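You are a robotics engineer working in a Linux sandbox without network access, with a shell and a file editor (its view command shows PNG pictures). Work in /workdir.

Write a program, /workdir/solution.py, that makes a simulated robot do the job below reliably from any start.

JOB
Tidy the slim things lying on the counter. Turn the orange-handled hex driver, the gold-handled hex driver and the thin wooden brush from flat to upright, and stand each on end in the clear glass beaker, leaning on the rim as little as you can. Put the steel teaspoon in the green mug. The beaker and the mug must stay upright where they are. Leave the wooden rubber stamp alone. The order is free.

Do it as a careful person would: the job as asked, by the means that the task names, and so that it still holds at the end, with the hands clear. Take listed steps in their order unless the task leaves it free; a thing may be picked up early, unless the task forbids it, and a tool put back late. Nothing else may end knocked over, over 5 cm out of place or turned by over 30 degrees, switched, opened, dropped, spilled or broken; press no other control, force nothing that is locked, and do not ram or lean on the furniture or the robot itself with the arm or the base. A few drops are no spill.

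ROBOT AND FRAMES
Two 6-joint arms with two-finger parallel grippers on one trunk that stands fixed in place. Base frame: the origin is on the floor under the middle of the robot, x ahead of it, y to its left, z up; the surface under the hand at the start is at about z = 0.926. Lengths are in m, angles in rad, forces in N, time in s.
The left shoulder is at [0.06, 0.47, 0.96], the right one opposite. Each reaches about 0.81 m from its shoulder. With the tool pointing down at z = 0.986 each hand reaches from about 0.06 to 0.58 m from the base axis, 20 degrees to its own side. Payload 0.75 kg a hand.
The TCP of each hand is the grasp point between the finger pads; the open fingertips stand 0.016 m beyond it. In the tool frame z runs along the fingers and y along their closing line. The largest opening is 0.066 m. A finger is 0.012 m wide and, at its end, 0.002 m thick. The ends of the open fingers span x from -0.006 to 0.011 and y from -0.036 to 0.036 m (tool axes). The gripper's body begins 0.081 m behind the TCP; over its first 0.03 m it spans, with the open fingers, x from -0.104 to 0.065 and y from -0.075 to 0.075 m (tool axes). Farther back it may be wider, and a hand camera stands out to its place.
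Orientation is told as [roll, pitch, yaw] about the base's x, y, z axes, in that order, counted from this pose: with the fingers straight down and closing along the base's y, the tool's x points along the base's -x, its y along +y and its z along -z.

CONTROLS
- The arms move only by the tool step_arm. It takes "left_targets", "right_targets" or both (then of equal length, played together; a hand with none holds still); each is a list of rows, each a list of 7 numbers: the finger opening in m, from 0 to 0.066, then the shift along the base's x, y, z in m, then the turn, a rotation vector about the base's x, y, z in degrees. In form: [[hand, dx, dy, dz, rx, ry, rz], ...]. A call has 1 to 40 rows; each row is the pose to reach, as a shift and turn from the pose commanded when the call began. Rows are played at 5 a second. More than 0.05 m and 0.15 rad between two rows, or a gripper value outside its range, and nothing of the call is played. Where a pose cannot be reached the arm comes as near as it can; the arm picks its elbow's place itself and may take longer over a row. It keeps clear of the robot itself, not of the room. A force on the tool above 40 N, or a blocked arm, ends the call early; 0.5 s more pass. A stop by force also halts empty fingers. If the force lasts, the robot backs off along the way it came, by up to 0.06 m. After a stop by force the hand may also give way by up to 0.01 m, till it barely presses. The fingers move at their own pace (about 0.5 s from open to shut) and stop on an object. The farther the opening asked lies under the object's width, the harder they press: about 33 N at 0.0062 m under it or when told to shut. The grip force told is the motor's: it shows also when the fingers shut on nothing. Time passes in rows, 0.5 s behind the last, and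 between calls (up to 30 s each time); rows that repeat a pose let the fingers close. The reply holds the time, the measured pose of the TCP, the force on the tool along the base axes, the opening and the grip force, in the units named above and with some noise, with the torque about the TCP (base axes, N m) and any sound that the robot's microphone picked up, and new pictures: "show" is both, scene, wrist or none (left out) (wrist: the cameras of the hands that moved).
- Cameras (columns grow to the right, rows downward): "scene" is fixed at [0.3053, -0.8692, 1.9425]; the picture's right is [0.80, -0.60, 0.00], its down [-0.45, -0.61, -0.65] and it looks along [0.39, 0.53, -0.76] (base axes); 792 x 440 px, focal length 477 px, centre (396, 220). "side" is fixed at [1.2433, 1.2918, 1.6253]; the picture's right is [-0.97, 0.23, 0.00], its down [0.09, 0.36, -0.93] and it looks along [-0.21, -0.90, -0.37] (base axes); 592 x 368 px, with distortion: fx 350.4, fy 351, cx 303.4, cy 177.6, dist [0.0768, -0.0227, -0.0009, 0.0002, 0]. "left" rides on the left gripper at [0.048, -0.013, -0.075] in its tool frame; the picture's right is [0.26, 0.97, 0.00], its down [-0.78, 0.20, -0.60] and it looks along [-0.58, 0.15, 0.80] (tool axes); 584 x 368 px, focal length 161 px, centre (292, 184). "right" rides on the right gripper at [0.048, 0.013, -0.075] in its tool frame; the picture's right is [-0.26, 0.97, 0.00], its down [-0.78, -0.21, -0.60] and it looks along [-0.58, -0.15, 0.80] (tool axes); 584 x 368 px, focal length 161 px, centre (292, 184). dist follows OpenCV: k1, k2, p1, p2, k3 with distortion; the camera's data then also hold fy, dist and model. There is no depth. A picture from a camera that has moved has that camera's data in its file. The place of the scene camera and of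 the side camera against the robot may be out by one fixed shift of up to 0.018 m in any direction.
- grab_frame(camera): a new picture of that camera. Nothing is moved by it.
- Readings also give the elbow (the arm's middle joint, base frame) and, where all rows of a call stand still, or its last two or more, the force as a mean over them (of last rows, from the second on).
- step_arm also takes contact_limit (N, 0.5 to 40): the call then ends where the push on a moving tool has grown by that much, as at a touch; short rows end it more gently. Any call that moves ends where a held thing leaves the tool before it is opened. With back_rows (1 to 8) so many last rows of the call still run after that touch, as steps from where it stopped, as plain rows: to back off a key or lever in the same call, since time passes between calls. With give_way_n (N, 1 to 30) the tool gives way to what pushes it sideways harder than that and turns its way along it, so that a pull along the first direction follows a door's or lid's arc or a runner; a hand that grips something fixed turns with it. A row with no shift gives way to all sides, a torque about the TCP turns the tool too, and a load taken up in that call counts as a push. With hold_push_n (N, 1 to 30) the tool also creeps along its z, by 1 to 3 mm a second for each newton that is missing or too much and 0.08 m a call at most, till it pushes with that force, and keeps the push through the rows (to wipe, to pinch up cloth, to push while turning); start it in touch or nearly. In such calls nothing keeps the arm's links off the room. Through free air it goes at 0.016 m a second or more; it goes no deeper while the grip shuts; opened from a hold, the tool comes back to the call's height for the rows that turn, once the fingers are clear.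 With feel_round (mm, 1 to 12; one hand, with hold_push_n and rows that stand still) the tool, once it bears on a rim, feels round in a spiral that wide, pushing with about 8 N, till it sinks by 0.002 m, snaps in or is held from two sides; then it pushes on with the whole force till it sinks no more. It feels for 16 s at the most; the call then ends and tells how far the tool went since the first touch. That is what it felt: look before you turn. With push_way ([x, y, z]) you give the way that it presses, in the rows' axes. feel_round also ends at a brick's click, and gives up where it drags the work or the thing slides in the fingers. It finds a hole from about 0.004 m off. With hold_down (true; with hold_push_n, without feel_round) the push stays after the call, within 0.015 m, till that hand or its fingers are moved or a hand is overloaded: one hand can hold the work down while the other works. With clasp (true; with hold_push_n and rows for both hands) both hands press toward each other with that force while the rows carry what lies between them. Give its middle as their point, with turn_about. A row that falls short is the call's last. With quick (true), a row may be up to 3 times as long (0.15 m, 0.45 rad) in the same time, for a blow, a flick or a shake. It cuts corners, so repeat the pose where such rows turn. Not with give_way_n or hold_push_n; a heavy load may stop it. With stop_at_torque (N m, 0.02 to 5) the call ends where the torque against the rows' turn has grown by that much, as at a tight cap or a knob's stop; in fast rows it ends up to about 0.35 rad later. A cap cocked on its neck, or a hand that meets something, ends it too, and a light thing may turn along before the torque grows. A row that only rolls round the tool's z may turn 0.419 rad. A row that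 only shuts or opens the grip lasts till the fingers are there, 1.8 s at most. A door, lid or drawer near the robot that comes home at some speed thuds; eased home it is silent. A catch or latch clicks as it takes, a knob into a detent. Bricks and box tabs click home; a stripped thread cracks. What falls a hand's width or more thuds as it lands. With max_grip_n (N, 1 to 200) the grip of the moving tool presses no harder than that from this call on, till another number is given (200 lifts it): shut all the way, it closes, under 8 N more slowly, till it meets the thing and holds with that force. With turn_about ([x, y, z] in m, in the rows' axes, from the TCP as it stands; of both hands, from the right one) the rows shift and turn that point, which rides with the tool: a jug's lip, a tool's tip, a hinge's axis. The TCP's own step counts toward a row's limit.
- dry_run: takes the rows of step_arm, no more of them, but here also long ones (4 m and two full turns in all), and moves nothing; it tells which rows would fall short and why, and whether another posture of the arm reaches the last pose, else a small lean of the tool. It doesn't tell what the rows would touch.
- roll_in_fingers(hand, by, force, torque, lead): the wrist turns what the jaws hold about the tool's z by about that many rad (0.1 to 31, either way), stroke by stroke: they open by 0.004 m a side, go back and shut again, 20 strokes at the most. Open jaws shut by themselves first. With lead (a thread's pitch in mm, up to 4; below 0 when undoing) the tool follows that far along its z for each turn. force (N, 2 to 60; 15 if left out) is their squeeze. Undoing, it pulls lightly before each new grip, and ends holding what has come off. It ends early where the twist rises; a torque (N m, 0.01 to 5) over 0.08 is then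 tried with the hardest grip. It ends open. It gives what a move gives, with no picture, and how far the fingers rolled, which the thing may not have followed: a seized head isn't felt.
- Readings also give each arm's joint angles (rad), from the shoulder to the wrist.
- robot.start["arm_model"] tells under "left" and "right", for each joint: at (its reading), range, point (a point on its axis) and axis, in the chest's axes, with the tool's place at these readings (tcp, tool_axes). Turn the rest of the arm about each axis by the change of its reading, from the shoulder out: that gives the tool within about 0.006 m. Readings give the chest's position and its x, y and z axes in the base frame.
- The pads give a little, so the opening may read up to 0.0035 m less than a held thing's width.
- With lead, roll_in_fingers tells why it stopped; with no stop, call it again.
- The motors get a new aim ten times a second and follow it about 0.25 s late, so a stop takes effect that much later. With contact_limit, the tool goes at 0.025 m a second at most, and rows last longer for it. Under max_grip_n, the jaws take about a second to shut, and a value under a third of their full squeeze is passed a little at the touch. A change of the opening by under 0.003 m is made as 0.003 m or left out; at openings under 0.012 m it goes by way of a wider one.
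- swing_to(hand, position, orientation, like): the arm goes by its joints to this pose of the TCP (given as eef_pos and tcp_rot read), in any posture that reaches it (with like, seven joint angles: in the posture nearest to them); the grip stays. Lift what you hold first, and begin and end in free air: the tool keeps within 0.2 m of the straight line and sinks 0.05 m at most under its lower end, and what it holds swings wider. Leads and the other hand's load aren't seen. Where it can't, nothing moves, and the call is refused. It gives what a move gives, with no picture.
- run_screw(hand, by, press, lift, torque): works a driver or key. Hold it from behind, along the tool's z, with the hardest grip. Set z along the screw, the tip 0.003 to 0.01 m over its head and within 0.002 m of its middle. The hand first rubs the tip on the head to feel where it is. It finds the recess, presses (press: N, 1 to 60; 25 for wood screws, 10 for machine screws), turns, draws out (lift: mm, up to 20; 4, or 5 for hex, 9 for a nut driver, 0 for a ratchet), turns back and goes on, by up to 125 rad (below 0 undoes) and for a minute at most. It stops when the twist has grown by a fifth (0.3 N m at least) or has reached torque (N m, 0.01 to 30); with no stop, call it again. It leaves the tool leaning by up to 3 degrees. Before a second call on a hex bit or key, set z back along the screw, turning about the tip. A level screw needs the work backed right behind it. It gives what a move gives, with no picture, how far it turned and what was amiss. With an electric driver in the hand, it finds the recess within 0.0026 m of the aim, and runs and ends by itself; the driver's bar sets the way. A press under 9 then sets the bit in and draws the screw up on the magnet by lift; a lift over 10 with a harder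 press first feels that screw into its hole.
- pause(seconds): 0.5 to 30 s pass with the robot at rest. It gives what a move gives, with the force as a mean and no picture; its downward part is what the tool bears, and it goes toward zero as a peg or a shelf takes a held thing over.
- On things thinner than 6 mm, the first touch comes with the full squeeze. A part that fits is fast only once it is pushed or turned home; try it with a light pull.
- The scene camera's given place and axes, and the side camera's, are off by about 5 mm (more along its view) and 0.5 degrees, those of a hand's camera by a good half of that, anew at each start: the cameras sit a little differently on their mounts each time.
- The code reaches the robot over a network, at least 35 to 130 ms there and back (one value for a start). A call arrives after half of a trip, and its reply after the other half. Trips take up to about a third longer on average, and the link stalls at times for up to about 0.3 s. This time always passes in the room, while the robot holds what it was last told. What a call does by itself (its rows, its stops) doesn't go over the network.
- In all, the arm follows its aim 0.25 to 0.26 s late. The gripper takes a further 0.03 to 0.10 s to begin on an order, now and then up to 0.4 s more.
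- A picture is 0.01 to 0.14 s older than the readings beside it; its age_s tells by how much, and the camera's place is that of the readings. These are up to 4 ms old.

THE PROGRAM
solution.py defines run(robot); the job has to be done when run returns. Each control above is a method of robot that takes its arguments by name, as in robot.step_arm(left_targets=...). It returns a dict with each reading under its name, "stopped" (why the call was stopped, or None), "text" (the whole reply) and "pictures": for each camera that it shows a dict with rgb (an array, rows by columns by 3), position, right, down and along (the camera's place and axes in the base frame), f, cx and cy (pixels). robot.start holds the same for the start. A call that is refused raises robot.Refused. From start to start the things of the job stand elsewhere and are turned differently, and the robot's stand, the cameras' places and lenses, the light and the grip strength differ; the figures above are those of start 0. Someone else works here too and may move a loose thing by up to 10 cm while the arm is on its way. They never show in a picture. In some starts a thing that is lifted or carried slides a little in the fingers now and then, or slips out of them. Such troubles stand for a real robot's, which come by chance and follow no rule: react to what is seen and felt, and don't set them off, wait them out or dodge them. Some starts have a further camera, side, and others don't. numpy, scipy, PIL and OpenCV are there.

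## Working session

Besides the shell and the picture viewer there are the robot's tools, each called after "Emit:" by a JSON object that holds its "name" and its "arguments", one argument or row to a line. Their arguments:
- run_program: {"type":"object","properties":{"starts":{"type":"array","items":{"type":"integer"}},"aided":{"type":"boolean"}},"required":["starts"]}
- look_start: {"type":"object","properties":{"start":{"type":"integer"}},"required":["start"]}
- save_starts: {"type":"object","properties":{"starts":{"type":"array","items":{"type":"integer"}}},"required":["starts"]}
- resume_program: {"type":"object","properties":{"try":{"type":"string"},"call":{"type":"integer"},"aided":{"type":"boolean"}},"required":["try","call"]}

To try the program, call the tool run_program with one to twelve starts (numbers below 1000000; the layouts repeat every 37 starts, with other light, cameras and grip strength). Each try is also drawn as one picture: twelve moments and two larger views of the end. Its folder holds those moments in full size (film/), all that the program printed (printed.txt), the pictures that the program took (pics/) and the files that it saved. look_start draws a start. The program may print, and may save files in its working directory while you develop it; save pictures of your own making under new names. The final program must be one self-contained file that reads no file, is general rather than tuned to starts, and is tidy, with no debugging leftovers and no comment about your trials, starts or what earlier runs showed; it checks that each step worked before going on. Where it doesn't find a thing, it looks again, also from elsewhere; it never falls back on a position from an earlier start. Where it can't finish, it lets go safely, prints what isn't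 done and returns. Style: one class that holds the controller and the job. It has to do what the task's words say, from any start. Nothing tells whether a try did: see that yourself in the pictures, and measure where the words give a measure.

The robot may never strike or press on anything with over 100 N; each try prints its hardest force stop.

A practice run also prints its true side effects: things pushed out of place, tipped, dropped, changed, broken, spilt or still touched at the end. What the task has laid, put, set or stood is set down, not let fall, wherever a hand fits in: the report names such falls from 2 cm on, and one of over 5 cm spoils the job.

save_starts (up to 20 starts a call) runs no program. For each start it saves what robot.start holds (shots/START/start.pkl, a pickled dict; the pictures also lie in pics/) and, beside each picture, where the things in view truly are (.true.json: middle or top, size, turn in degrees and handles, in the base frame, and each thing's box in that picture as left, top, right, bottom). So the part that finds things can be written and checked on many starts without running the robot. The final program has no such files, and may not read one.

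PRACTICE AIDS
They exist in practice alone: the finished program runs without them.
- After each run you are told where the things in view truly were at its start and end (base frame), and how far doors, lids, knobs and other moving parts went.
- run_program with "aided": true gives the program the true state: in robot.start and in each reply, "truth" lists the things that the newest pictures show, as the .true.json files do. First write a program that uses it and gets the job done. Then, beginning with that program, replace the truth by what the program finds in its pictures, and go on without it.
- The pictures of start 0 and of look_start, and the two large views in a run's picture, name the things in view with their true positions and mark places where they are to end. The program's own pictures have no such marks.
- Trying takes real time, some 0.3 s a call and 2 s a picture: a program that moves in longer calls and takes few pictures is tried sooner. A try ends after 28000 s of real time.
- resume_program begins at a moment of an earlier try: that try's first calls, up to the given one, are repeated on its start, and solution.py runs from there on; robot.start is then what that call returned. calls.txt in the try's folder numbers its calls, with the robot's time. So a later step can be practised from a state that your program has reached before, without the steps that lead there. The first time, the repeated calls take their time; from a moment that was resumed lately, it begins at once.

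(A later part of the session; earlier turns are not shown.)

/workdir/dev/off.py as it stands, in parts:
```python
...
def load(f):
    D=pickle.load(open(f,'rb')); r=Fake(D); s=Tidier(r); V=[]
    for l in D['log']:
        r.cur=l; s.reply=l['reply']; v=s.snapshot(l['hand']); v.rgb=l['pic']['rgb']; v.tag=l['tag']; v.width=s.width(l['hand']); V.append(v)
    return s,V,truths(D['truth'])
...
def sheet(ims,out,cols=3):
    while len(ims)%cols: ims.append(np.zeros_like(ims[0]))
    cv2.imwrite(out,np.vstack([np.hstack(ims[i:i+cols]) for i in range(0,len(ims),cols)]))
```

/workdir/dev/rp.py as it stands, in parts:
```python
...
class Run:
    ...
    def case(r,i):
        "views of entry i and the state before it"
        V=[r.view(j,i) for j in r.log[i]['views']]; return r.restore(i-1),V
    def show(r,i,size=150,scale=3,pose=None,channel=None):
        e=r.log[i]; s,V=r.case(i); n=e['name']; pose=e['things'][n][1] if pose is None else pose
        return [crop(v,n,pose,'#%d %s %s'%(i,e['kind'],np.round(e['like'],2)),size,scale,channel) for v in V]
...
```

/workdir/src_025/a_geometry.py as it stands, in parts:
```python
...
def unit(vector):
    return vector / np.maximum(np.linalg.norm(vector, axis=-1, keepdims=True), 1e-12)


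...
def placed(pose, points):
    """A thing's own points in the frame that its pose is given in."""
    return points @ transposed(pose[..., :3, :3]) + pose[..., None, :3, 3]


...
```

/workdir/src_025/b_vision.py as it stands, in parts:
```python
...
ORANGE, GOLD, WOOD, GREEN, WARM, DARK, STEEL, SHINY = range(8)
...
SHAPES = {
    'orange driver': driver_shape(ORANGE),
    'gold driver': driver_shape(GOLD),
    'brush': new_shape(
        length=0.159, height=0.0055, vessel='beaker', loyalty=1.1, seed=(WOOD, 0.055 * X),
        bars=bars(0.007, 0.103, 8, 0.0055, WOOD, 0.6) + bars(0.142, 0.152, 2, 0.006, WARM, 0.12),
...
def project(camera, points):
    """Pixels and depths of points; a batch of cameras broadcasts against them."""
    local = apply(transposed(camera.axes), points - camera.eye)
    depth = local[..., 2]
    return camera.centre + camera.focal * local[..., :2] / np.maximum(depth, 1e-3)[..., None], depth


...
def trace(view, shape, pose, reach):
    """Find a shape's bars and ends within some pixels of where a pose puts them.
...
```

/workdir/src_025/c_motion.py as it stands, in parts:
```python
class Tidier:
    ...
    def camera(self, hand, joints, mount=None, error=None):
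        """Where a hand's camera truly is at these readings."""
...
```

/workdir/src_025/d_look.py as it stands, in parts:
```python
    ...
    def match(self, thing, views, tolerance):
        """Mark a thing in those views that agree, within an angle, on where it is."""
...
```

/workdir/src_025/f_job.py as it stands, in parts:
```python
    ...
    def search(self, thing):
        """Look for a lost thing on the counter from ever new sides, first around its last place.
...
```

View /workdir/dev/a.png

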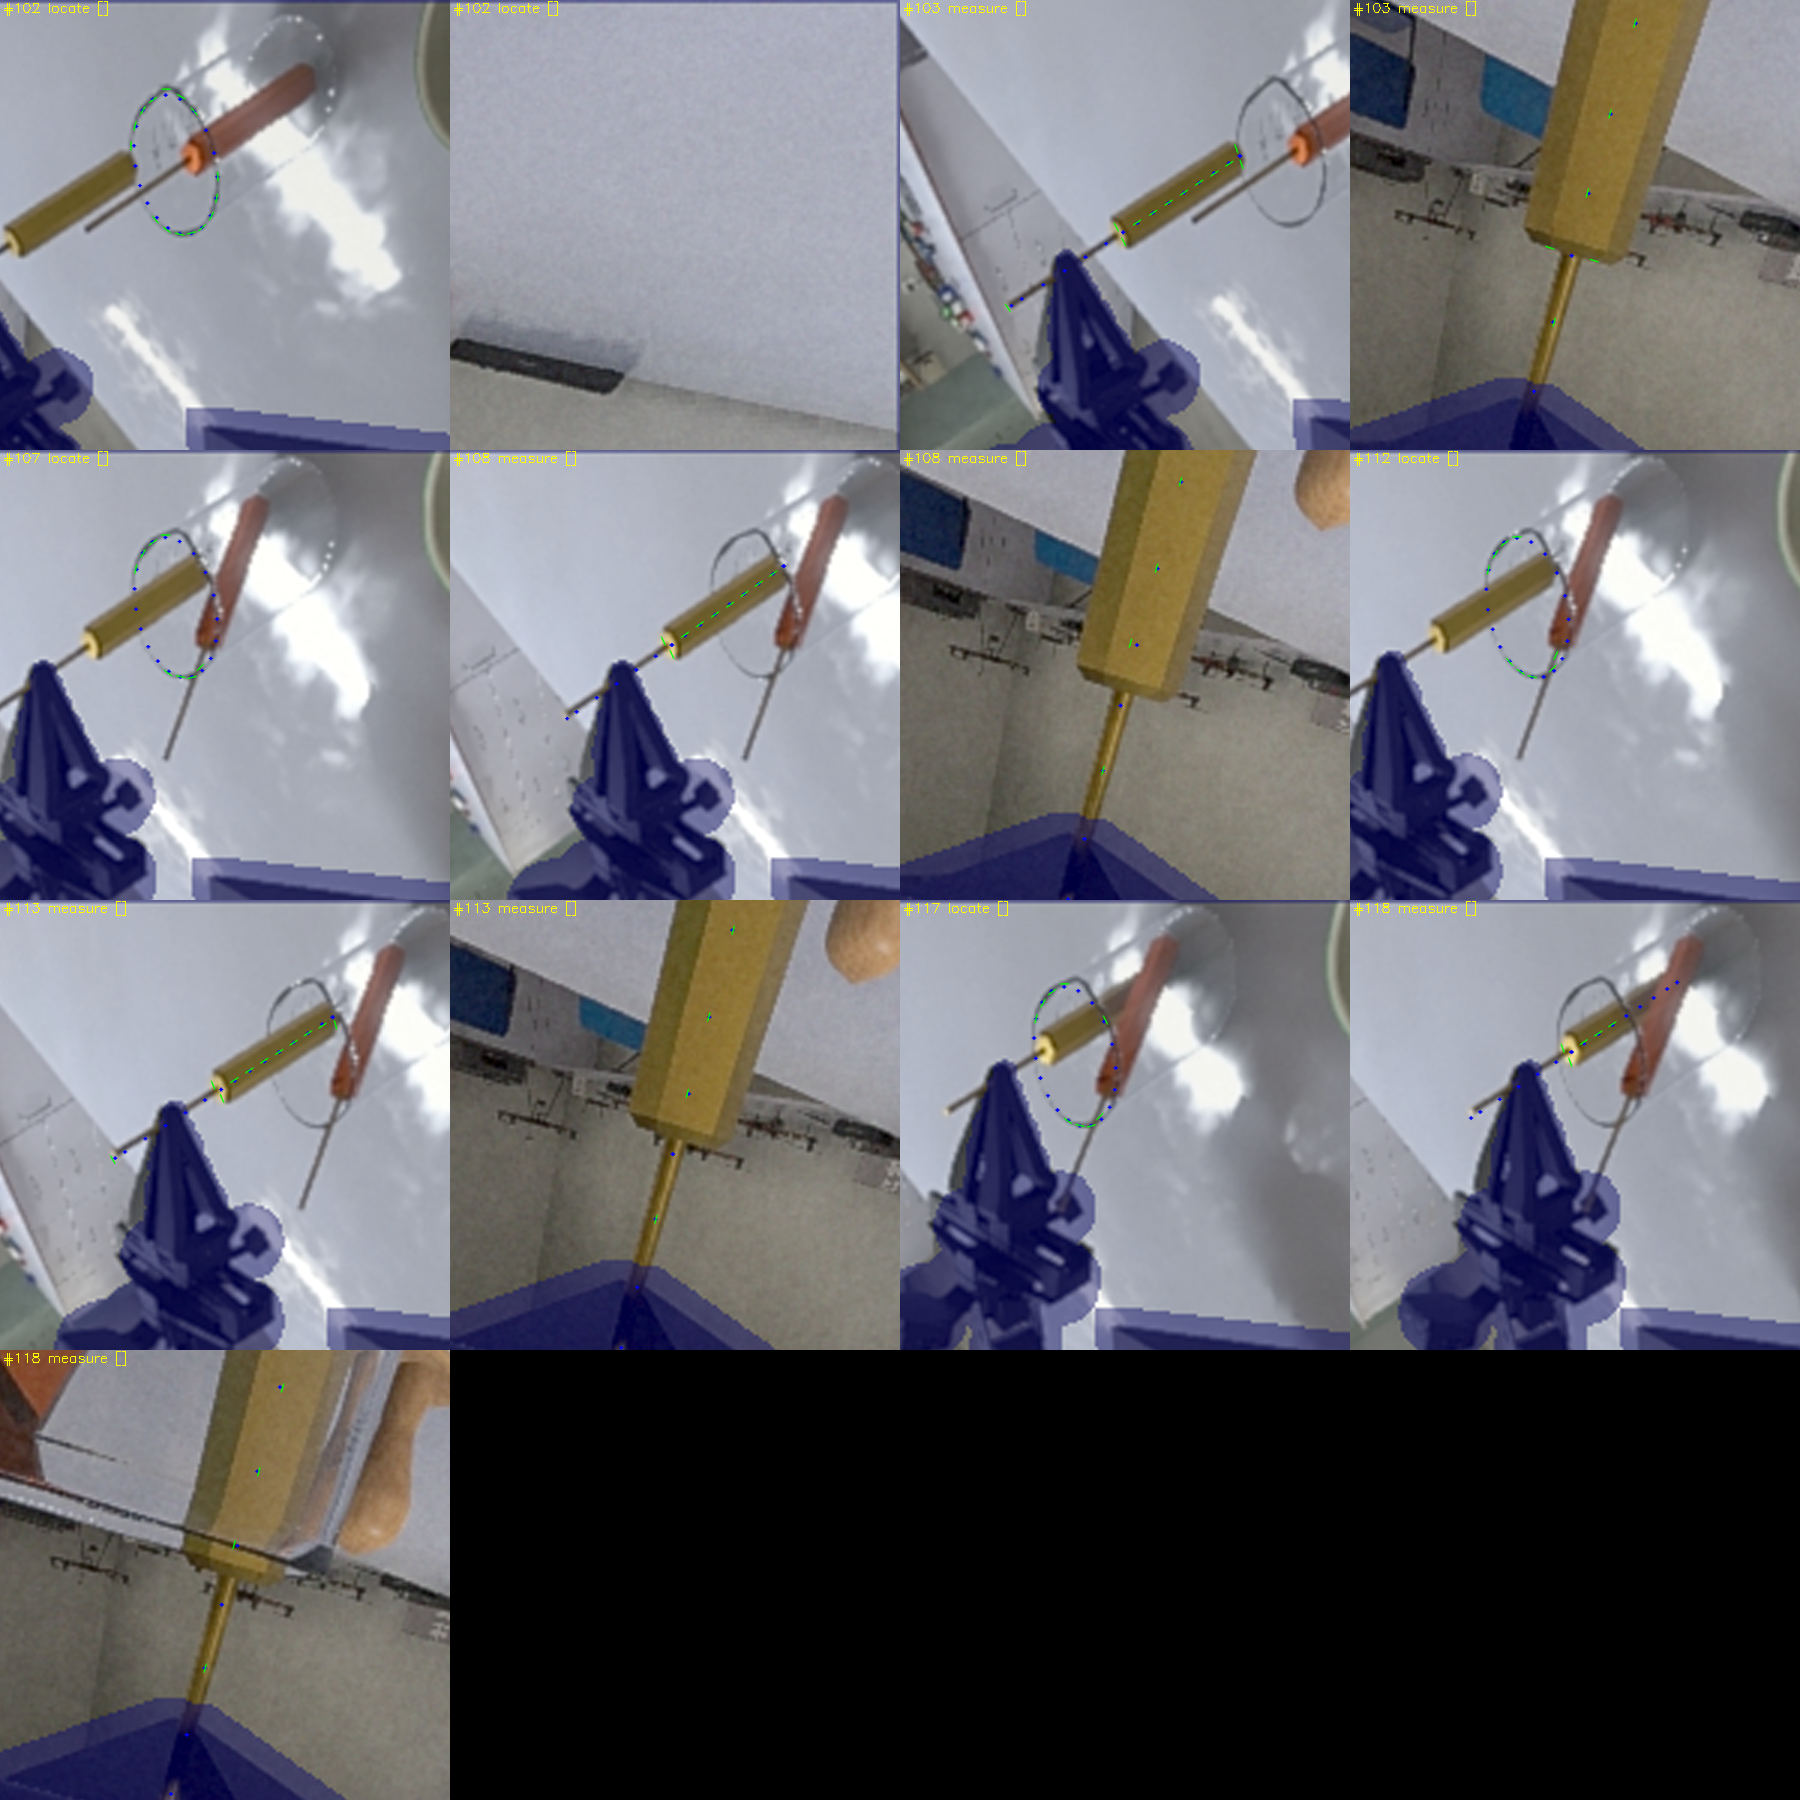

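```bash
cd /workdir; sed -n '/plan gold/,/plan brush/p' runs/025_start89/trace.txt | cut -c1-220 | head -90
```

```text
128 plan gold driver left 0.3 s122 p22 r0  
130 grip right 0.066 0.0661 tipz 274.4
131 grip left 0.026 0.0255 tipz 143.7
133 #71 locate gold driver True [] [0.6291 0.3401 0.934 ] [-0.987 -0.158  0.   ]
135 glide left [0.495 0.319 0.961] err [0.9 1.  2.8] [-0.1 -0.2  0.3] tipz 23.3 F [0.4, -1.5, -8.9]
136 #73 locate gold driver True [] [0.6288 0.3405 0.934 ] [-0.987 -0.16   0.   ]
137 grip left 0.0134 0.0136 tipz 25.0
139 glide left [0.5   0.32  0.946] err [ 0.1  0.4 -1.5] [0.  0.3 0.1] tipz 4.0 F [-14.7, 5.2, -2.0]
141 glide left [0.502 0.32  0.94 ] err [-0.4 -0.8  2.1] [ 0.2 -0.3 -0.2] tipz 1.0 F [-1.6, -1.5, 18.2]
142 grip left 0.0 0.0028 tipz 1.5
143 glide left [0.494 0.319 0.986] err [-0.3 -2.1 -0.1] [-0.3  0.   0.1] tipz 45.3 F [1.0, 0.3, -9.1]
148 #76 locate beaker True [] [ 0.4721 -0.0189  0.926 ] [1. 0. 0.]
148 #77 measure gold driver True [] tip in thing [118.8   1.3  -6.1] pitch 22.3 yaw 0.5 foot [-70.6  41.7 105.1] lean [0.3 0.1]
150 glide left [4.610e-01 1.000e-03 1.164e+00] err [ 0.7 -0.6 -1.6] [-0.3  0.  -0. ] tipz 227.3 F [11.5, -19.2, 4.7]
152 #80 locate beaker True [] [ 0.4724 -0.0183  0.926 ] [1. 0. 0.]
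152 #81 measure gold driver True [] tip in thing [120.2  -0.4  -6.1] pitch 23.5 yaw -0.3 foot [ -0.3  16.2 106.9] lean [-1.4  0. ]
154 glide left [4.610e-01 1.000e-03 1.166e+00] err [ 0.6 -0.8 -0.6] [ 0.2  0.3 -0.1] tipz 229.6 F [-10.0, 16.7, -8.6]
156 #84 locate beaker True [] [ 0.4722 -0.0186  0.926 ] [1. 0. 0.]
156 #85 measure gold driver True [] tip in thing [119.5  -0.4  -5.6] pitch 24.6 yaw 1.2 foot [ -2.9  11.9 110.1] lean [-0.   1.6]
158 glide left [0.46  0.    1.165] err [-0.  -0.1 -0.6] [ 0.6 -0.1 -0.2] tipz 228.9 F [2.5, -0.9, -7.6]
160 #88 locate beaker True [] [ 0.4719 -0.0193  0.926 ] [1. 0. 0.]
160 #89 measure gold driver True [] tip in thing [120.3  -0.9  -5.7] pitch 25.7 yaw 0.6 foot [ -0.7  18.6 108.6] lean [-1.4 -0.8]
162 glide left [ 4.600e-01 -1.000e-03  1.166e+00] err [-1.   0.1 -2.9] [0.4 0.2 0.1] tipz 227.2 F [11.1, -18.6, 5.0]
164 #92 locate beaker True [] [ 0.4718 -0.0196  0.926 ] [1. 0. 0.]
164 #93 measure gold driver True [] tip in thing [120.4  -1.   -5.3] pitch 26.6 yaw 0.7 foot [ -3.5  16.3 106.8] lean [-0.6  0.1]
166 glide left [ 4.590e-01 -1.000e-03  1.116e+00] err [ 1.3  0.  -3.5] [ 0.5 -0.   0.3] tipz 175.8 F [11.5, -17.7, 1.6]
168 #96 locate beaker False [] [ 0.4718 -0.0196  0.926 ] [1. 0. 0.]
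168 #97 locate beaker False [] [ 0.4718 -0.0196  0.926 ] [1. 0. 0.]
168 #98 measure gold driver True [] tip in thing [119.   -0.3  -8.6] pitch 18.0 yaw 0.7 foot [-22.5  24.6  59.6] lean [ 7.9 -3.8]
170 glide left [ 4.610e-01 -1.000e-03  1.112e+00] err [-0.8 -0.3  0.1] [-0.1 -0.1 -0.2] tipz 178.2 F [7.5, -14.5, 0.7]
172 #101 locate beaker False [] [ 0.4718 -0.0196  0.926 ] [1. 0. 0.]
172 #102 locate beaker False [] [ 0.4718 -0.0196  0.926 ] [1. 0. 0.]
172 #103 measure gold driver True [] tip in thing [118.8   0.7  -9. ] pitch 17.4 yaw 0.2 foot [-6.1 16.1 59.5] lean [ 0.2 -0.6]
174 glide left [ 4.620e-01 -1.000e-03  1.071e+00] err [ 0.8  0.6 -3.4] [0.2 0.  0. ] tipz 133.4 F [8.2, -16.8, -0.8]
176 #106 locate beaker False [] [ 0.4718 -0.0196  0.926 ] [1. 0. 0.]
176 #107 locate beaker False [] [ 0.4718 -0.0196  0.926 ] [1. 0. 0.]
176 #108 measure gold driver True [] tip in thing [119.4  -0.4  -8. ] pitch 17.9 yaw 0.7 foot [-1.7 16.4 14. ] lean [-0.2  0.4]
177 glide left [ 4.610e-01 -1.000e-03  1.054e+00] err [ 0.8 -0.1  5.2] [-0.5 -0.4  0.1] tipz 125.7 F [2.8, 0.3, 7.8]
179 #111 locate beaker False [] [ 0.4718 -0.0196  0.926 ] [1. 0. 0.]
179 #112 locate beaker False [] [ 0.4718 -0.0196  0.926 ] [1. 0. 0.]
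179 #113 measure gold driver True [] tip in thing [118.7  -0.5  -7.4] pitch 18.2 yaw 0.9 foot [-1.5 14.1  6.9] lean [-0.6  0.8]
181 grip left 0.0144 0.0147 tipz 125.7
182 glide left [0.417 0.017 1.075] err [ 0.1 -0.  -0.4] [-0.3  0.2  0. ] tipz 140.5 F [8.8, -14.9, 0.0]
184 #116 inspect gold driver True [] foot [-3.  13.3  7.2] lean [-1.   1.7]
184 plan brush right 1.1 s123 p30 r0  
```

```bash
cd /workdir; sed -n '/plan spoon/,$p' runs/025_start92/trace.txt | cut -c1-200 | head -70
```

```text
173 plan spoon right 2.3 s98 p15 r0  
175 grip left 0.066 0.0657 tipz 275.6
176 grip right 0.026 0.0249 tipz 146.7
178 #111 locate spoon True [] [ 0.4865 -0.3081  0.933 ] [-1.     0.003  0.   ]
180 glide right [ 0.377 -0.308  0.962] err [-0.8 -1.1  0.6] [ 0.2 -0.1 -0.7] tipz 21.2 F [13.4, 7.8, -1.0]
181 #113 locate spoon True [] [ 0.4865 -0.3051  0.933 ] [-1.    -0.025  0.   ]
182 grip right 0.017 0.0167 tipz 21.1
184 glide right [ 0.381 -0.308  0.947] err [-0.6  0.1 -1.3] [-0.2  0.2  0.1] tipz 3.8 F [-11.8, -6.5, -4.7]
186 glide right [ 0.382 -0.308  0.94 ] err [0.  0.8 2. ] [ 0.3 -0.2 -0.4] tipz 0.3 F [-5.3, 0.9, 18.0]
187 grip right 0.0 0.0067 tipz 0.7
188 glide right [ 0.377 -0.308  0.987] err [-0.5  0.1  1. ] [ 0.  -0.4  0.2] tipz 46.7 F [-0.5, -1.2, -9.7]
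189 PRINT spoon: it has slipped out of the fingers
192 #115 locate spoon True [] [ 0.4342 -0.3103  0.933 ] [-0.999  0.048  0.   ]
194 #117 locate spoon True [] [ 0.4384 -0.3065  0.933 ] [-1.    -0.023  0.   ]
194 plan spoon right 2.4 s98 p22 r0  
195 grip left 0.066 0.0657 tipz 276.3
196 grip right 0.026 0.026 tipz 120.6
198 #119 locate spoon True [] [ 0.4384 -0.307   0.933 ] [-1.    -0.013  0.   ]
200 glide right [ 0.325 -0.309  0.961] err [-0.6 -0.1 -0.6] [-0.   0.3 -0.2] tipz 19.8 F [-9.5, -6.1, -5.6]
201 #121 locate spoon True [] [ 0.4384 -0.3074  0.933 ] [-1.    -0.009  0.   ]
202 grip right 0.017 0.0169 tipz 20.3
204 glide right [ 0.331 -0.308  0.946] err [ 0.3 -2.4 -1.2] [-0.5  0.1  0. ] tipz 4.3 F [0.8, -2.1, 2.4]
206 glide right [ 0.332 -0.308  0.94 ] err [0.1 0.9 2.7] [-0.  -0.5  0.3] tipz 1.7 F [-7.0, -2.6, 21.0]
207 grip right 0.0 0.0063 tipz 1.5
208 glide right [ 0.325 -0.308  0.986] err [ 0.1 -0.8 -0.1] [ 0.3  0.  -0.1] tipz 45.3 F [0.8, -0.6, -11.4]
209 PRINT spoon: it has slipped out of the fingers
212 #123 locate spoon False [] [ 0.4402 -0.3105  1.0715] [-1.     0.012 -0.01 ]
214 #125 locate spoon False [] [ 0.4402 -0.3105  1.0715] [-1.     0.012 -0.01 ]
217 #127 locate spoon True [] [ 0.2998 -0.1087  0.933 ] [-0.491  0.871  0.   ]
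219 #129 locate spoon False [] [ 0.4402 -0.3105  1.0715] [-1.     0.012 -0.01 ]
221 #131 locate spoon False [] [ 0.4402 -0.3105  1.0715] [-1.     0.012 -0.01 ]
224 #133 locate spoon True [] [ 0.2642 -0.0546  0.933 ] [-0.437  0.899  0.   ]
226 #135 locate spoon True [] [ 0.3504 -0.615   0.933 ] [ 0.001 -1.     0.   ]
229 #137 locate spoon False [] [ 0.4402 -0.3105  1.0715] [-1.     0.012 -0.01 ]
231 #139 locate mug True [] [ 0.5178 -0.0698  0.926 ] [1. 0. 0.]
233 #141 locate mug True [] [ 0.5175 -0.0675  0.926 ] [1. 0. 0.]
235 #143 locate spoon False [] [ 0.4402 -0.3105  1.0715] [-1.     0.012 -0.01 ]
237 #145 locate spoon False [] [ 0.4402 -0.3105  1.0715] [-1.     0.012 -0.01 ]
239 #147 locate spoon True [] [0.2372 0.0026 0.933 ] [ 0.183 -0.983  0.   ]
242 #149 locate spoon True [] [ 0.3056 -0.4157  0.933 ] [-0.558  0.83   0.   ]
245 #151 locate spoon False [] [ 0.4402 -0.3105  1.0715] [-1.     0.012 -0.01 ]
248 #153 locate spoon True [] [ 0.2556 -0.2517  0.933 ] [-0.401 -0.916  0.   ]
250 #155 locate spoon True [] [ 0.5195 -0.6607  0.933 ] [ 0.773 -0.635  0.   ]
252 #157 locate spoon False [] [ 0.4402 -0.3105  1.0715] [-1.     0.012 -0.01 ]
254 #159 locate mug True [] [ 0.5175 -0.0685  0.926 ] [1. 0. 0.]
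256 #161 locate mug False [] [ 0.5175 -0.0675  0.926 ] [1. 0. 0.]
258 #163 locate mug True [] [ 0.5187 -0.0687  0.926 ] [1. 0. 0.]
260 #165 locate spoon True [] [ 0.2949 -0.183   0.933 ] [0.006 1.    0.   ]
262 #167 locate spoon False [] [ 0.4402 -0.3105  1.0715] [-1.     0.012 -0.01 ]
264 #169 locate spoon False [] [ 0.4402 -0.3105  1.0715] [-1.     0.012 -0.01 ]
266 #171 locate spoon True [] [ 0.2692 -0.02    0.933 ] [0.071 0.997 0.   ]
269 #173 locate spoon False [] [ 0.4402 -0.3105  1.0715] [-1.     0.012 -0.01 ]
271 #175 locate spoon False [] [ 0.4402 -0.3105  1.0715] [-1.     0.012 -0.01 ]
274 #177 locate spoon True [] [0.3016 0.0268 0.933 ] [-0.387  0.922  0.   ]
276 #179 locate spoon False [] [ 0.4402 -0.3105  1.0715] [-1.     0.012 -0.01 ]
277 PRINT Not done: the spoon is missing, not in the mug.
277 EXTRA
279 #181 locate beaker True [] [0.5145 0.0343 0.926 ] [1. 0. 0.]
282 #183 locate beaker True [] [0.5149 0.0337 0.926 ] [1. 0. 0.]
285 #185 locate mug True [] [ 0.5167 -0.0679  0.926 ] [1. 0. 0.]
287 #187 locate mug False [] [ 0.5187 -0.0687  0.926 ] [1. 0. 0.]
290 #189 locate mug True [] [ 0.5165 -0.0675  0.926 ] [1. 0. 0.]
291 clock {'swing_to': (18, 79), 'step_arm': (175, 2641), 'grab_frame': (98, 141)} wall 2939 cpu 71 sim 675.8 rss 263 began 12:59:51
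```

```bash
cd /workdir/dev; export OMP_NUM_THREADS=1; python rp.py 025_start89 150 77 81 85 89 93 98 103 108
```

```text
(no output)
```

View /workdir/dev/a.png

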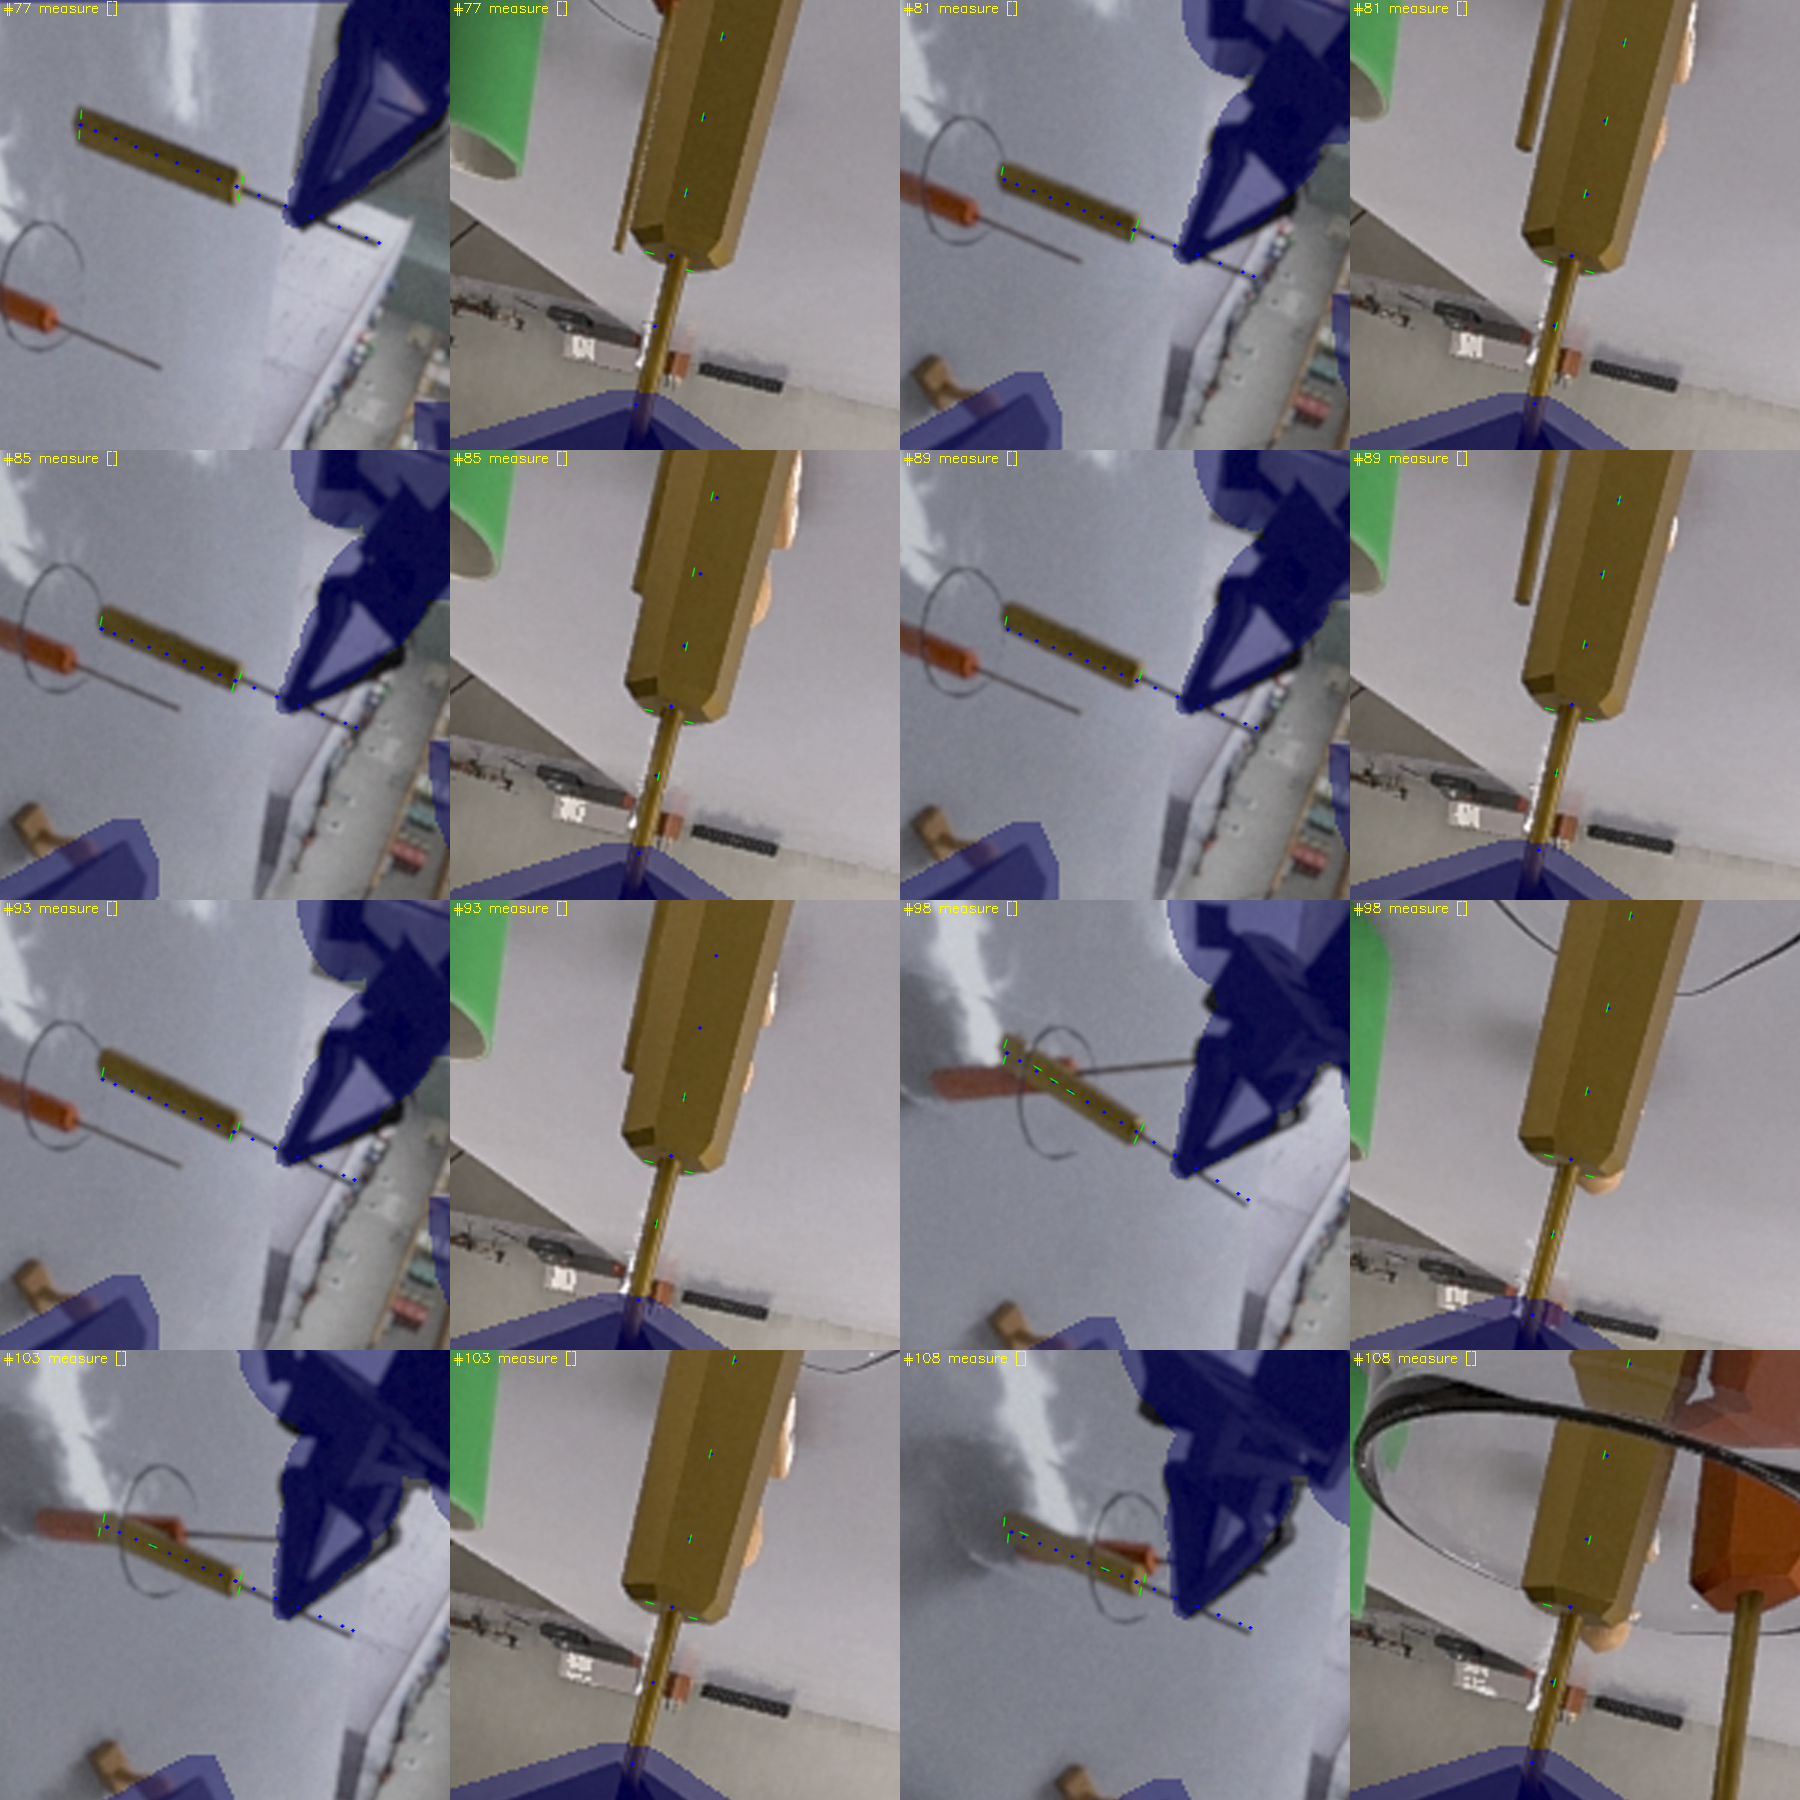

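```bash
cd /workdir/dev; export OMP_NUM_THREADS=1; cat > t27.py <<'E'
from rp import *
r=Run(sys.argv[1]); ims=[]
for i in map(int,sys.argv[2:]):
    e=r.log[i]; ch={'gold driver':GOLD,'orange driver':ORANGE,'brush':WOOD}[e['name']]
    ims+=r.show(i,110,4)[:1]+r.show(i,110,4,channel=ch)[:1]
    s,V=r.case(i); v=V[0]; pose=e['things'][e['name']][1]
    P=placed(pose,np.array([[0.04,0,0]]))[0]; a=unit(np.cross(pose[:3,0],P-v.camera.eye))
    px=np.rint(project(v.camera,P+np.outer(np.linspace(-0.02,0.02,17),a))[0]).astype(int)
    print(i,[tuple(v.rgb[y,x]) for x,y in px]); print(np.round([float(v.maps[ch][y,x]) for x,y in px],2)); print(np.round([float(v.maps[WARM][y,x]) for x,y in px],2))
sheet(ims,'/workdir/dev/a.png',4)
E
python t27.py 025_start89 77 85 93 103
```

```text
77 [(118, 119, 133), (114, 116, 131), (116, 117, 132), (113, 115, 127), (100, 99, 107), (56, 46, 33), (61, 48, 18), (61, 50, 19), (44, 34, 9), (44, 33, 11), (43, 32, 19), (93, 92, 100), (117, 122, 134), (120, 121, 136), (124, 125, 139), (132, 134, 148), (134, 137, 150)]
[0.   0.   0.   0.   0.   0.48 1.   1.   1.   1.   0.65 0.   0.   0.   0.   0.   0.  ]
[0.   0.   0.   0.   0.03 0.26 0.51 0.52 0.58 0.53 0.34 0.03 0.   0.   0.   0.   0.  ]
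85 [(107, 109, 121), (109, 109, 123), (107, 108, 122), (107, 108, 121), (108, 111, 122), (113, 113, 124), (85, 82, 85), (54, 43, 24), (56, 43, 19), (49, 35, 9), (50, 38, 10), (46, 35, 13), (50, 42, 28), (90, 87, 89), (108, 108, 119), (108, 109, 123), (110, 113, 125)]
[0.   0.   0.   0.   0.   0.   0.   0.79 1.   1.   1.   1.   0.57 0.   0.   0.   0.  ]
[0.   0.   0.   0.   0.   0.02 0.06 0.35 0.47 0.6  0.59 0.49 0.28 0.07 0.02 0.   0.  ]
93 [(115, 116, 129), (115, 119, 129), (113, 116, 127), (117, 118, 130), (116, 117, 131), (113, 117, 129), (113, 113, 125), (73, 68, 61), (59, 50, 33), (60, 48, 22), (49, 37, 7), (46, 34, 7), (49, 36, 13), (54, 43, 26), (84, 80, 78), (116, 117, 129), (112, 114, 128)]
[0.   0.   0.   0.   0.   0.   0.   0.11 0.56 1.   1.   1.   1.   0.75 0.   0.   0.  ]
[0.   0.   0.   0.01 0.   0.   0.01 0.14 0.28 0.46 0.6  0.6  0.5  0.34 0.09 0.01 0.  ]
103 [(106, 109, 120), (107, 109, 121), (103, 104, 118), (105, 104, 116), (87, 84, 83), (66, 58, 47), (63, 52, 28), (61, 47, 18), (55, 42, 13), (58, 45, 17), (58, 45, 20), (57, 42, 28), (44, 18, 8), (46, 17, 6), (57, 23, 16), (73, 44, 42), (108, 102, 111)]
[0.   0.   0.   0.   0.   0.29 0.88 1.   1.   1.   1.   0.   0.   0.   0.   0.   0.  ]
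[0.   0.   0.   0.01 0.08 0.19 0.38 0.52 0.55 0.52 0.47 0.37 0.59 0.6  0.49 0.28 0.05]
```

View /workdir/dev/a.png

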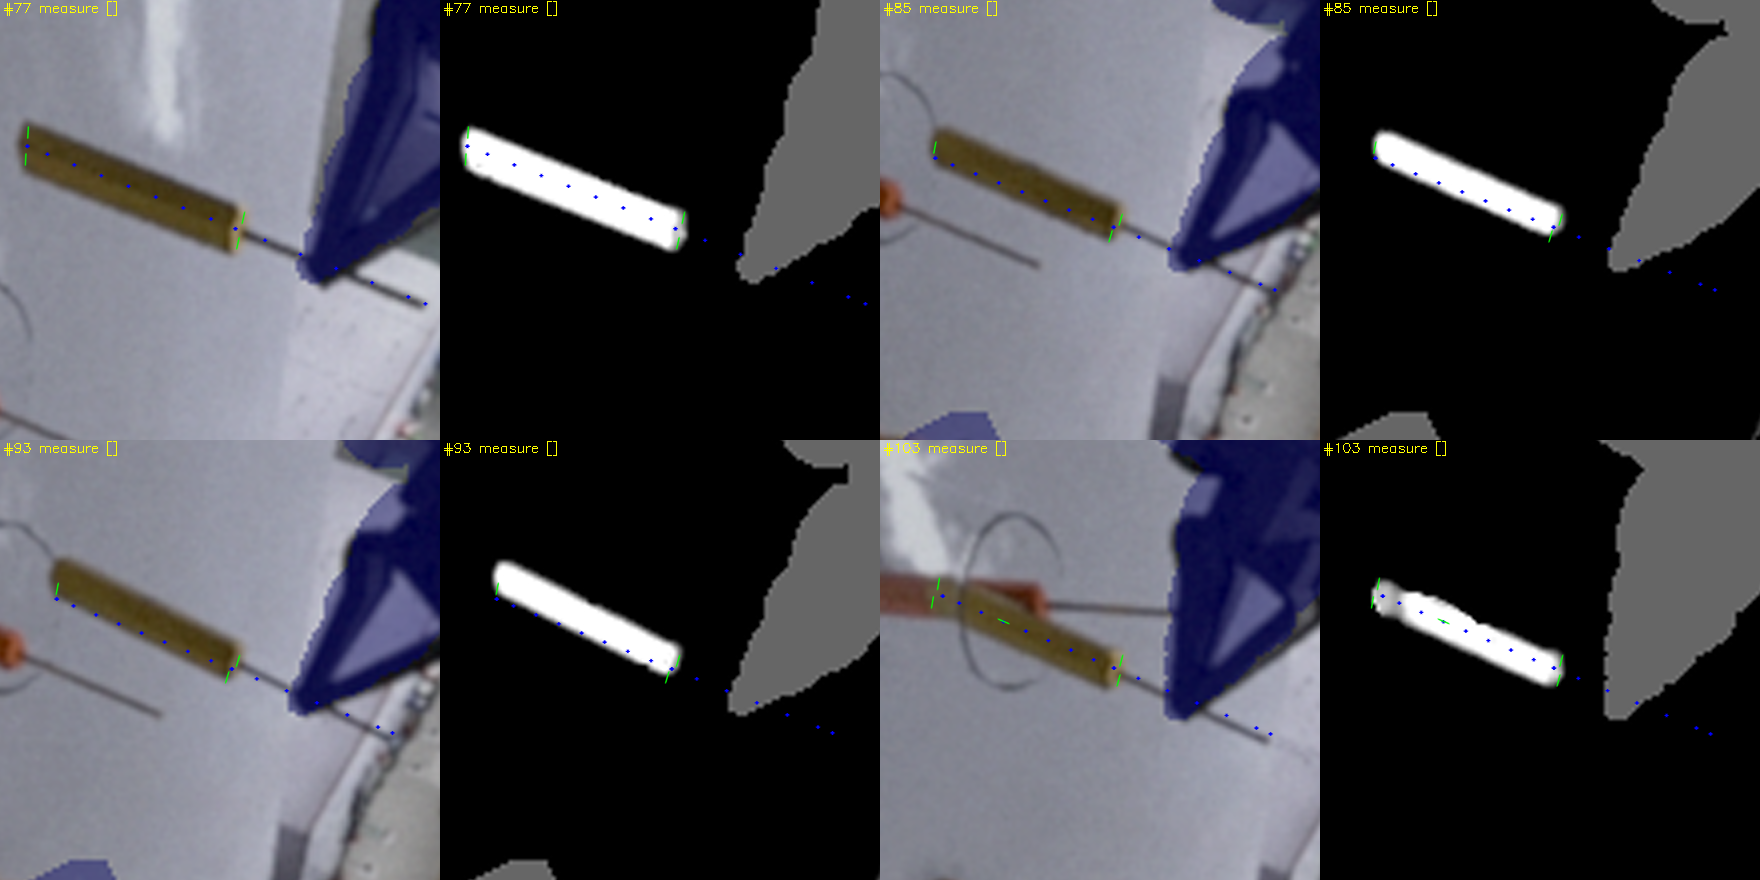

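```bash
cd /workdir/dev; export OMP_NUM_THREADS=1; cat > t28.py <<'E'
from rp import *
import re
for d in sorted(glob.glob('/workdir/runs/*')):
    try: T=open(d+'/trace.txt').read().split('\n')
    except: continue
    idx=[i for i,l in enumerate(T) if 'slipped' in l and 'PRINT' in l]
    if not idx: continue
    D=pickle.load(open(d+'/log.pkl','rb')); calls=D['calls']
    for i in idx:
        c=int(T[i].split()[0]); 
        g=[l for l in T[:i] if re.match(r'\d+ grip \w+ 0.0 ',l)][-1]; gc=int(g.split()[0]); h=g.split()[2]
        before=[l for l in T[:i] if re.search(r'locate (spoon|orange|gold|brush).* True',l)][-1]
        name=re.search(r'locate (.*) True',before).group(1)
        after=[l for l in T[i:] if 'locate '+name+' True' in l][:2]
        r0,r1=calls[gc-1][2],calls[c-1][2]
        f=lambda l: (lambda v: (v[:2]+v[3:5]*SHAPES[name].length/2).round(3))(np.array(re.findall(r'-?\d+\.\d*(?:e[-+]\d+)?',l.split('[]')[-1]),float))
        print(d[14:],name,'dt %.1f calls %d'%(r1['time']-r0['time'],c-gc),'from',np.round(r0[h+'_eef_pos'],2),'at',np.round(r1[h+'_eef_pos'],2),'mid',f(before),'->',[f(a) for a in after][-1:], str(r1['stopped'])[:30])
E
python t28.py; python - <<'E'
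import glob,pickle
for d in sorted(glob.glob('/workdir/runs/*')):
    try: D=pickle.load(open(d+'/log.pkl','rb'))
    except: continue
    if 'truth' in D['start']: print(d[14:],end=' ')
E
```

```text
018_start0 spoon dt 2.4 calls 1 from [ 0.5  -0.27  0.94] at [ 0.5  -0.27  0.98] mid [0.84  0.777] -> [array([0.95 , 1.686])] stopped in row 7 (right hand):
018_start6 orange driver dt 2.9 calls 1 from [0.42 0.2  0.94] at [0.42 0.19 0.99] mid [0.949 0.746] -> [array([1.019, 2.026])] stopped in row 9 (left hand): 
020_start48 gold driver dt 2.3 calls 1 from [0.32 0.24 0.94] at [0.32 0.24 0.98] mid [0.971 0.867] -> [array([0.981, 0.907])] stopped in row 7 (left hand): 
020_start50 gold driver dt 2.5 calls 1 from [0.58 0.37 0.94] at [0.58 0.37 0.98] mid [0.945 0.632] -> [array([0.932, 1.077])] stopped in row 9 (left hand): 
020_start50 spoon dt 2.6 calls 1 from [ 0.48 -0.29  0.94] at [ 0.47 -0.28  0.99] mid [0.51  0.658] -> [array([0.973, 1.065])] None
020_start50 spoon dt 2.6 calls 1 from [ 0.46 -0.28  0.94] at [ 0.46 -0.27  0.99] mid [0.729 0.654] -> [array([0.924, 1.065])] None
020_start52 gold driver dt 4.7 calls 2 from [0.5  0.32 0.94] at [0.49 0.32 1.05] mid [0.958 0.797] -> [array([1.028, 1.077])] stopped in row 4 (left hand): 
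020_start58 gold driver dt 2.1 calls 1 from [0.56 0.2  0.94] at [0.55 0.2  0.97] mid [0.929 0.635] -> [array([1.027, 1.077])] stopped in row 5 (left hand): 
020_start58 brush dt 5.2 calls 2 from [ 0.53 -0.28  0.94] at [ 0.51 -0.28  1.11] mid [0.847 0.622] -> [array([0.953, 0.934])] stopped in row 7 (right hand):
020_start59 gold driver dt 2.6 calls 1 from [0.49 0.34 0.95] at [0.49 0.34 0.98] mid [0.954 0.698] -> [array([1.02 , 1.077])] stopped in row 8 (left hand): 
023_start62 spoon dt 2.3 calls 1 from [ 0.4  -0.29  0.94] at [ 0.4  -0.29  0.98] mid [ 0.438 -0.294] -> [array([ 0.427, -0.289])] stopped in row 7 (right hand):
023_start64 orange driver dt 2.2 calls 1 from [0.64 0.13 0.95] at [0.63 0.13 0.97] mid [0.667 0.098] -> [array([0.667, 0.1  ])] stopped in row 6 (left hand): 
023_start64 spoon dt 2.8 calls 1 from [ 0.59 -0.38  0.95] at [ 0.59 -0.38  0.99] mid [ 0.58  -0.388] -> [array([ 0.584, -0.383])] stopped in row 9 (right hand):
023_start64 spoon dt 3.1 calls 1 from [0.45 0.12 0.94] at [0.44 0.12 0.99] mid [0.44  0.119] -> [array([0.447, 0.112])] stopped in row 10 (left hand):
023_start64 spoon dt 2.6 calls 1 from [0.44 0.12 0.94] at [0.44 0.12 0.98] mid [0.434 0.116] -> [array([0.441, 0.112])] stopped in row 8 (left hand): 
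023_start67 gold driver dt 2.6 calls 1 from [0.56 0.4  0.95] at [0.56 0.4  0.98] mid [0.546 0.435] -> [array([0.552, 0.432])] stopped in row 8 (left hand): 
023_start67 brush dt 5.1 calls 2 from [0.36 0.03 0.94] at [0.37 0.03 1.1 ] mid [ 0.37  -0.025] -> [array([0.4  , 0.003])] stopped in row 6 (left hand): 
023_start70 brush dt 2.6 calls 1 from [ 0.52 -0.29  0.94] at [ 0.52 -0.29  0.99] mid [ 0.465 -0.29 ] -> [array([ 0.472, -0.292])] None
023_start96 brush dt 5.0 calls 2 from [0.44 0.1  0.94] at [0.43 0.09 1.05] mid [0.477 0.126] -> [array([0.457, 0.105])] stopped in row 5 (left hand): 
024_start64 spoon dt 2.9 calls 1 from [ 0.59 -0.38  0.95] at [ 0.59 -0.38  0.99] mid [ 0.579 -0.391] -> [array([ 0.59 , -0.386])] stopped in row 9 (right hand):
024_start64 spoon dt 12.3 calls 3 from [ 0.52 -0.32  0.94] at [ 0.47 -0.09  1.12] mid [ 0.531 -0.363] -> [array([ 0.374, -0.082])] None
024_start72 brush dt 2.5 calls 1 from [ 0.45 -0.51  0.94] at [ 0.45 -0.51  0.98] mid [ 0.453 -0.454] -> [array([ 0.455, -0.457])] stopped in row 8 (right hand):
024_start75 brush dt 4.9 calls 2 from [ 0.42 -0.19  0.94] at [ 0.42 -0.19  1.08] mid [ 0.471 -0.182] -> [array([ 0.43 , -0.163])] stopped in row 6 (right hand):
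025_start81 spoon dt 3.2 calls 1 from [ 0.47 -0.29  0.94] at [ 0.46 -0.28  0.99] mid [ 0.493 -0.31 ] -> [array([ 0.484, -0.298])] stopped in row 10 (right hand)
025_start81 spoon dt 2.2 calls 1 from [ 0.46 -0.27  0.94] at [ 0.45 -0.27  0.97] mid [ 0.484 -0.299] -> [array([ 0.483, -0.298])] stopped in row 6 (right hand):
025_start83 spoon dt 2.9 calls 1 from [ 0.46 -0.37  0.94] at [ 0.46 -0.37  0.98] mid [ 0.483 -0.348] -> [array([ 0.477, -0.354])] stopped in row 8 (right hand):
025_start83 spoon dt 2.2 calls 1 from [ 0.46 -0.38  0.94] at [ 0.45 -0.38  0.97] mid [ 0.476 -0.354] -> [array([ 0.472, -0.358])] stopped in row 6 (right hand):
025_start84 gold driver dt 3.0 calls 1 from [0.52 0.4  0.94] at [0.52 0.4  0.98] mid [0.497 0.355] -> [array([0.5  , 0.359])] stopped in row 8 (left hand): 
025_start90 brush dt 2.4 calls 1 from [ 0.5  -0.28  0.94] at [ 0.5  -0.28  0.98] mid [ 0.47  -0.237] -> [array([ 0.476, -0.237])] stopped in row 7 (right hand):
025_start91 brush dt 5.1 calls 2 from [ 0.46 -0.18  0.94] at [ 0.47 -0.16  1.08] mid [ 0.465 -0.225] -> [array([ 0.482, -0.193])] stopped in row 6 (right hand):
025_start91 brush dt 3.1 calls 1 from [ 0.47 -0.14  0.94] at [ 0.47 -0.14  0.99] mid [ 0.48  -0.187] -> [array([ 0.48 , -0.181])] stopped in row 10 (right hand)
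025_start91 spoon dt 2.3 calls 1 from [ 0.5  -0.34  0.94] at [ 0.51 -0.34  0.97] mid [ 0.469 -0.321] -> [array([ 0.47 , -0.324])] stopped in row 6 (right hand):
025_start92 spoon dt 4.9 calls 2 from [ 0.38 -0.31  0.94] at [ 0.38 -0.31  1.08] mid [ 0.416 -0.307] -> [array([ 0.368, -0.308])] stopped in row 5 (right hand):
025_start92 spoon dt 4.9 calls 2 from [ 0.33 -0.31  0.94] at [ 0.33 -0.31  1.08] mid [ 0.368 -0.308] -> [array([0.234, 0.008])] stopped in row 6 (right hand):Traceback (most recent call last):
  File "<stdin>", line 5, in <module>
TypeError: list indices must be integers or slices, not str
```

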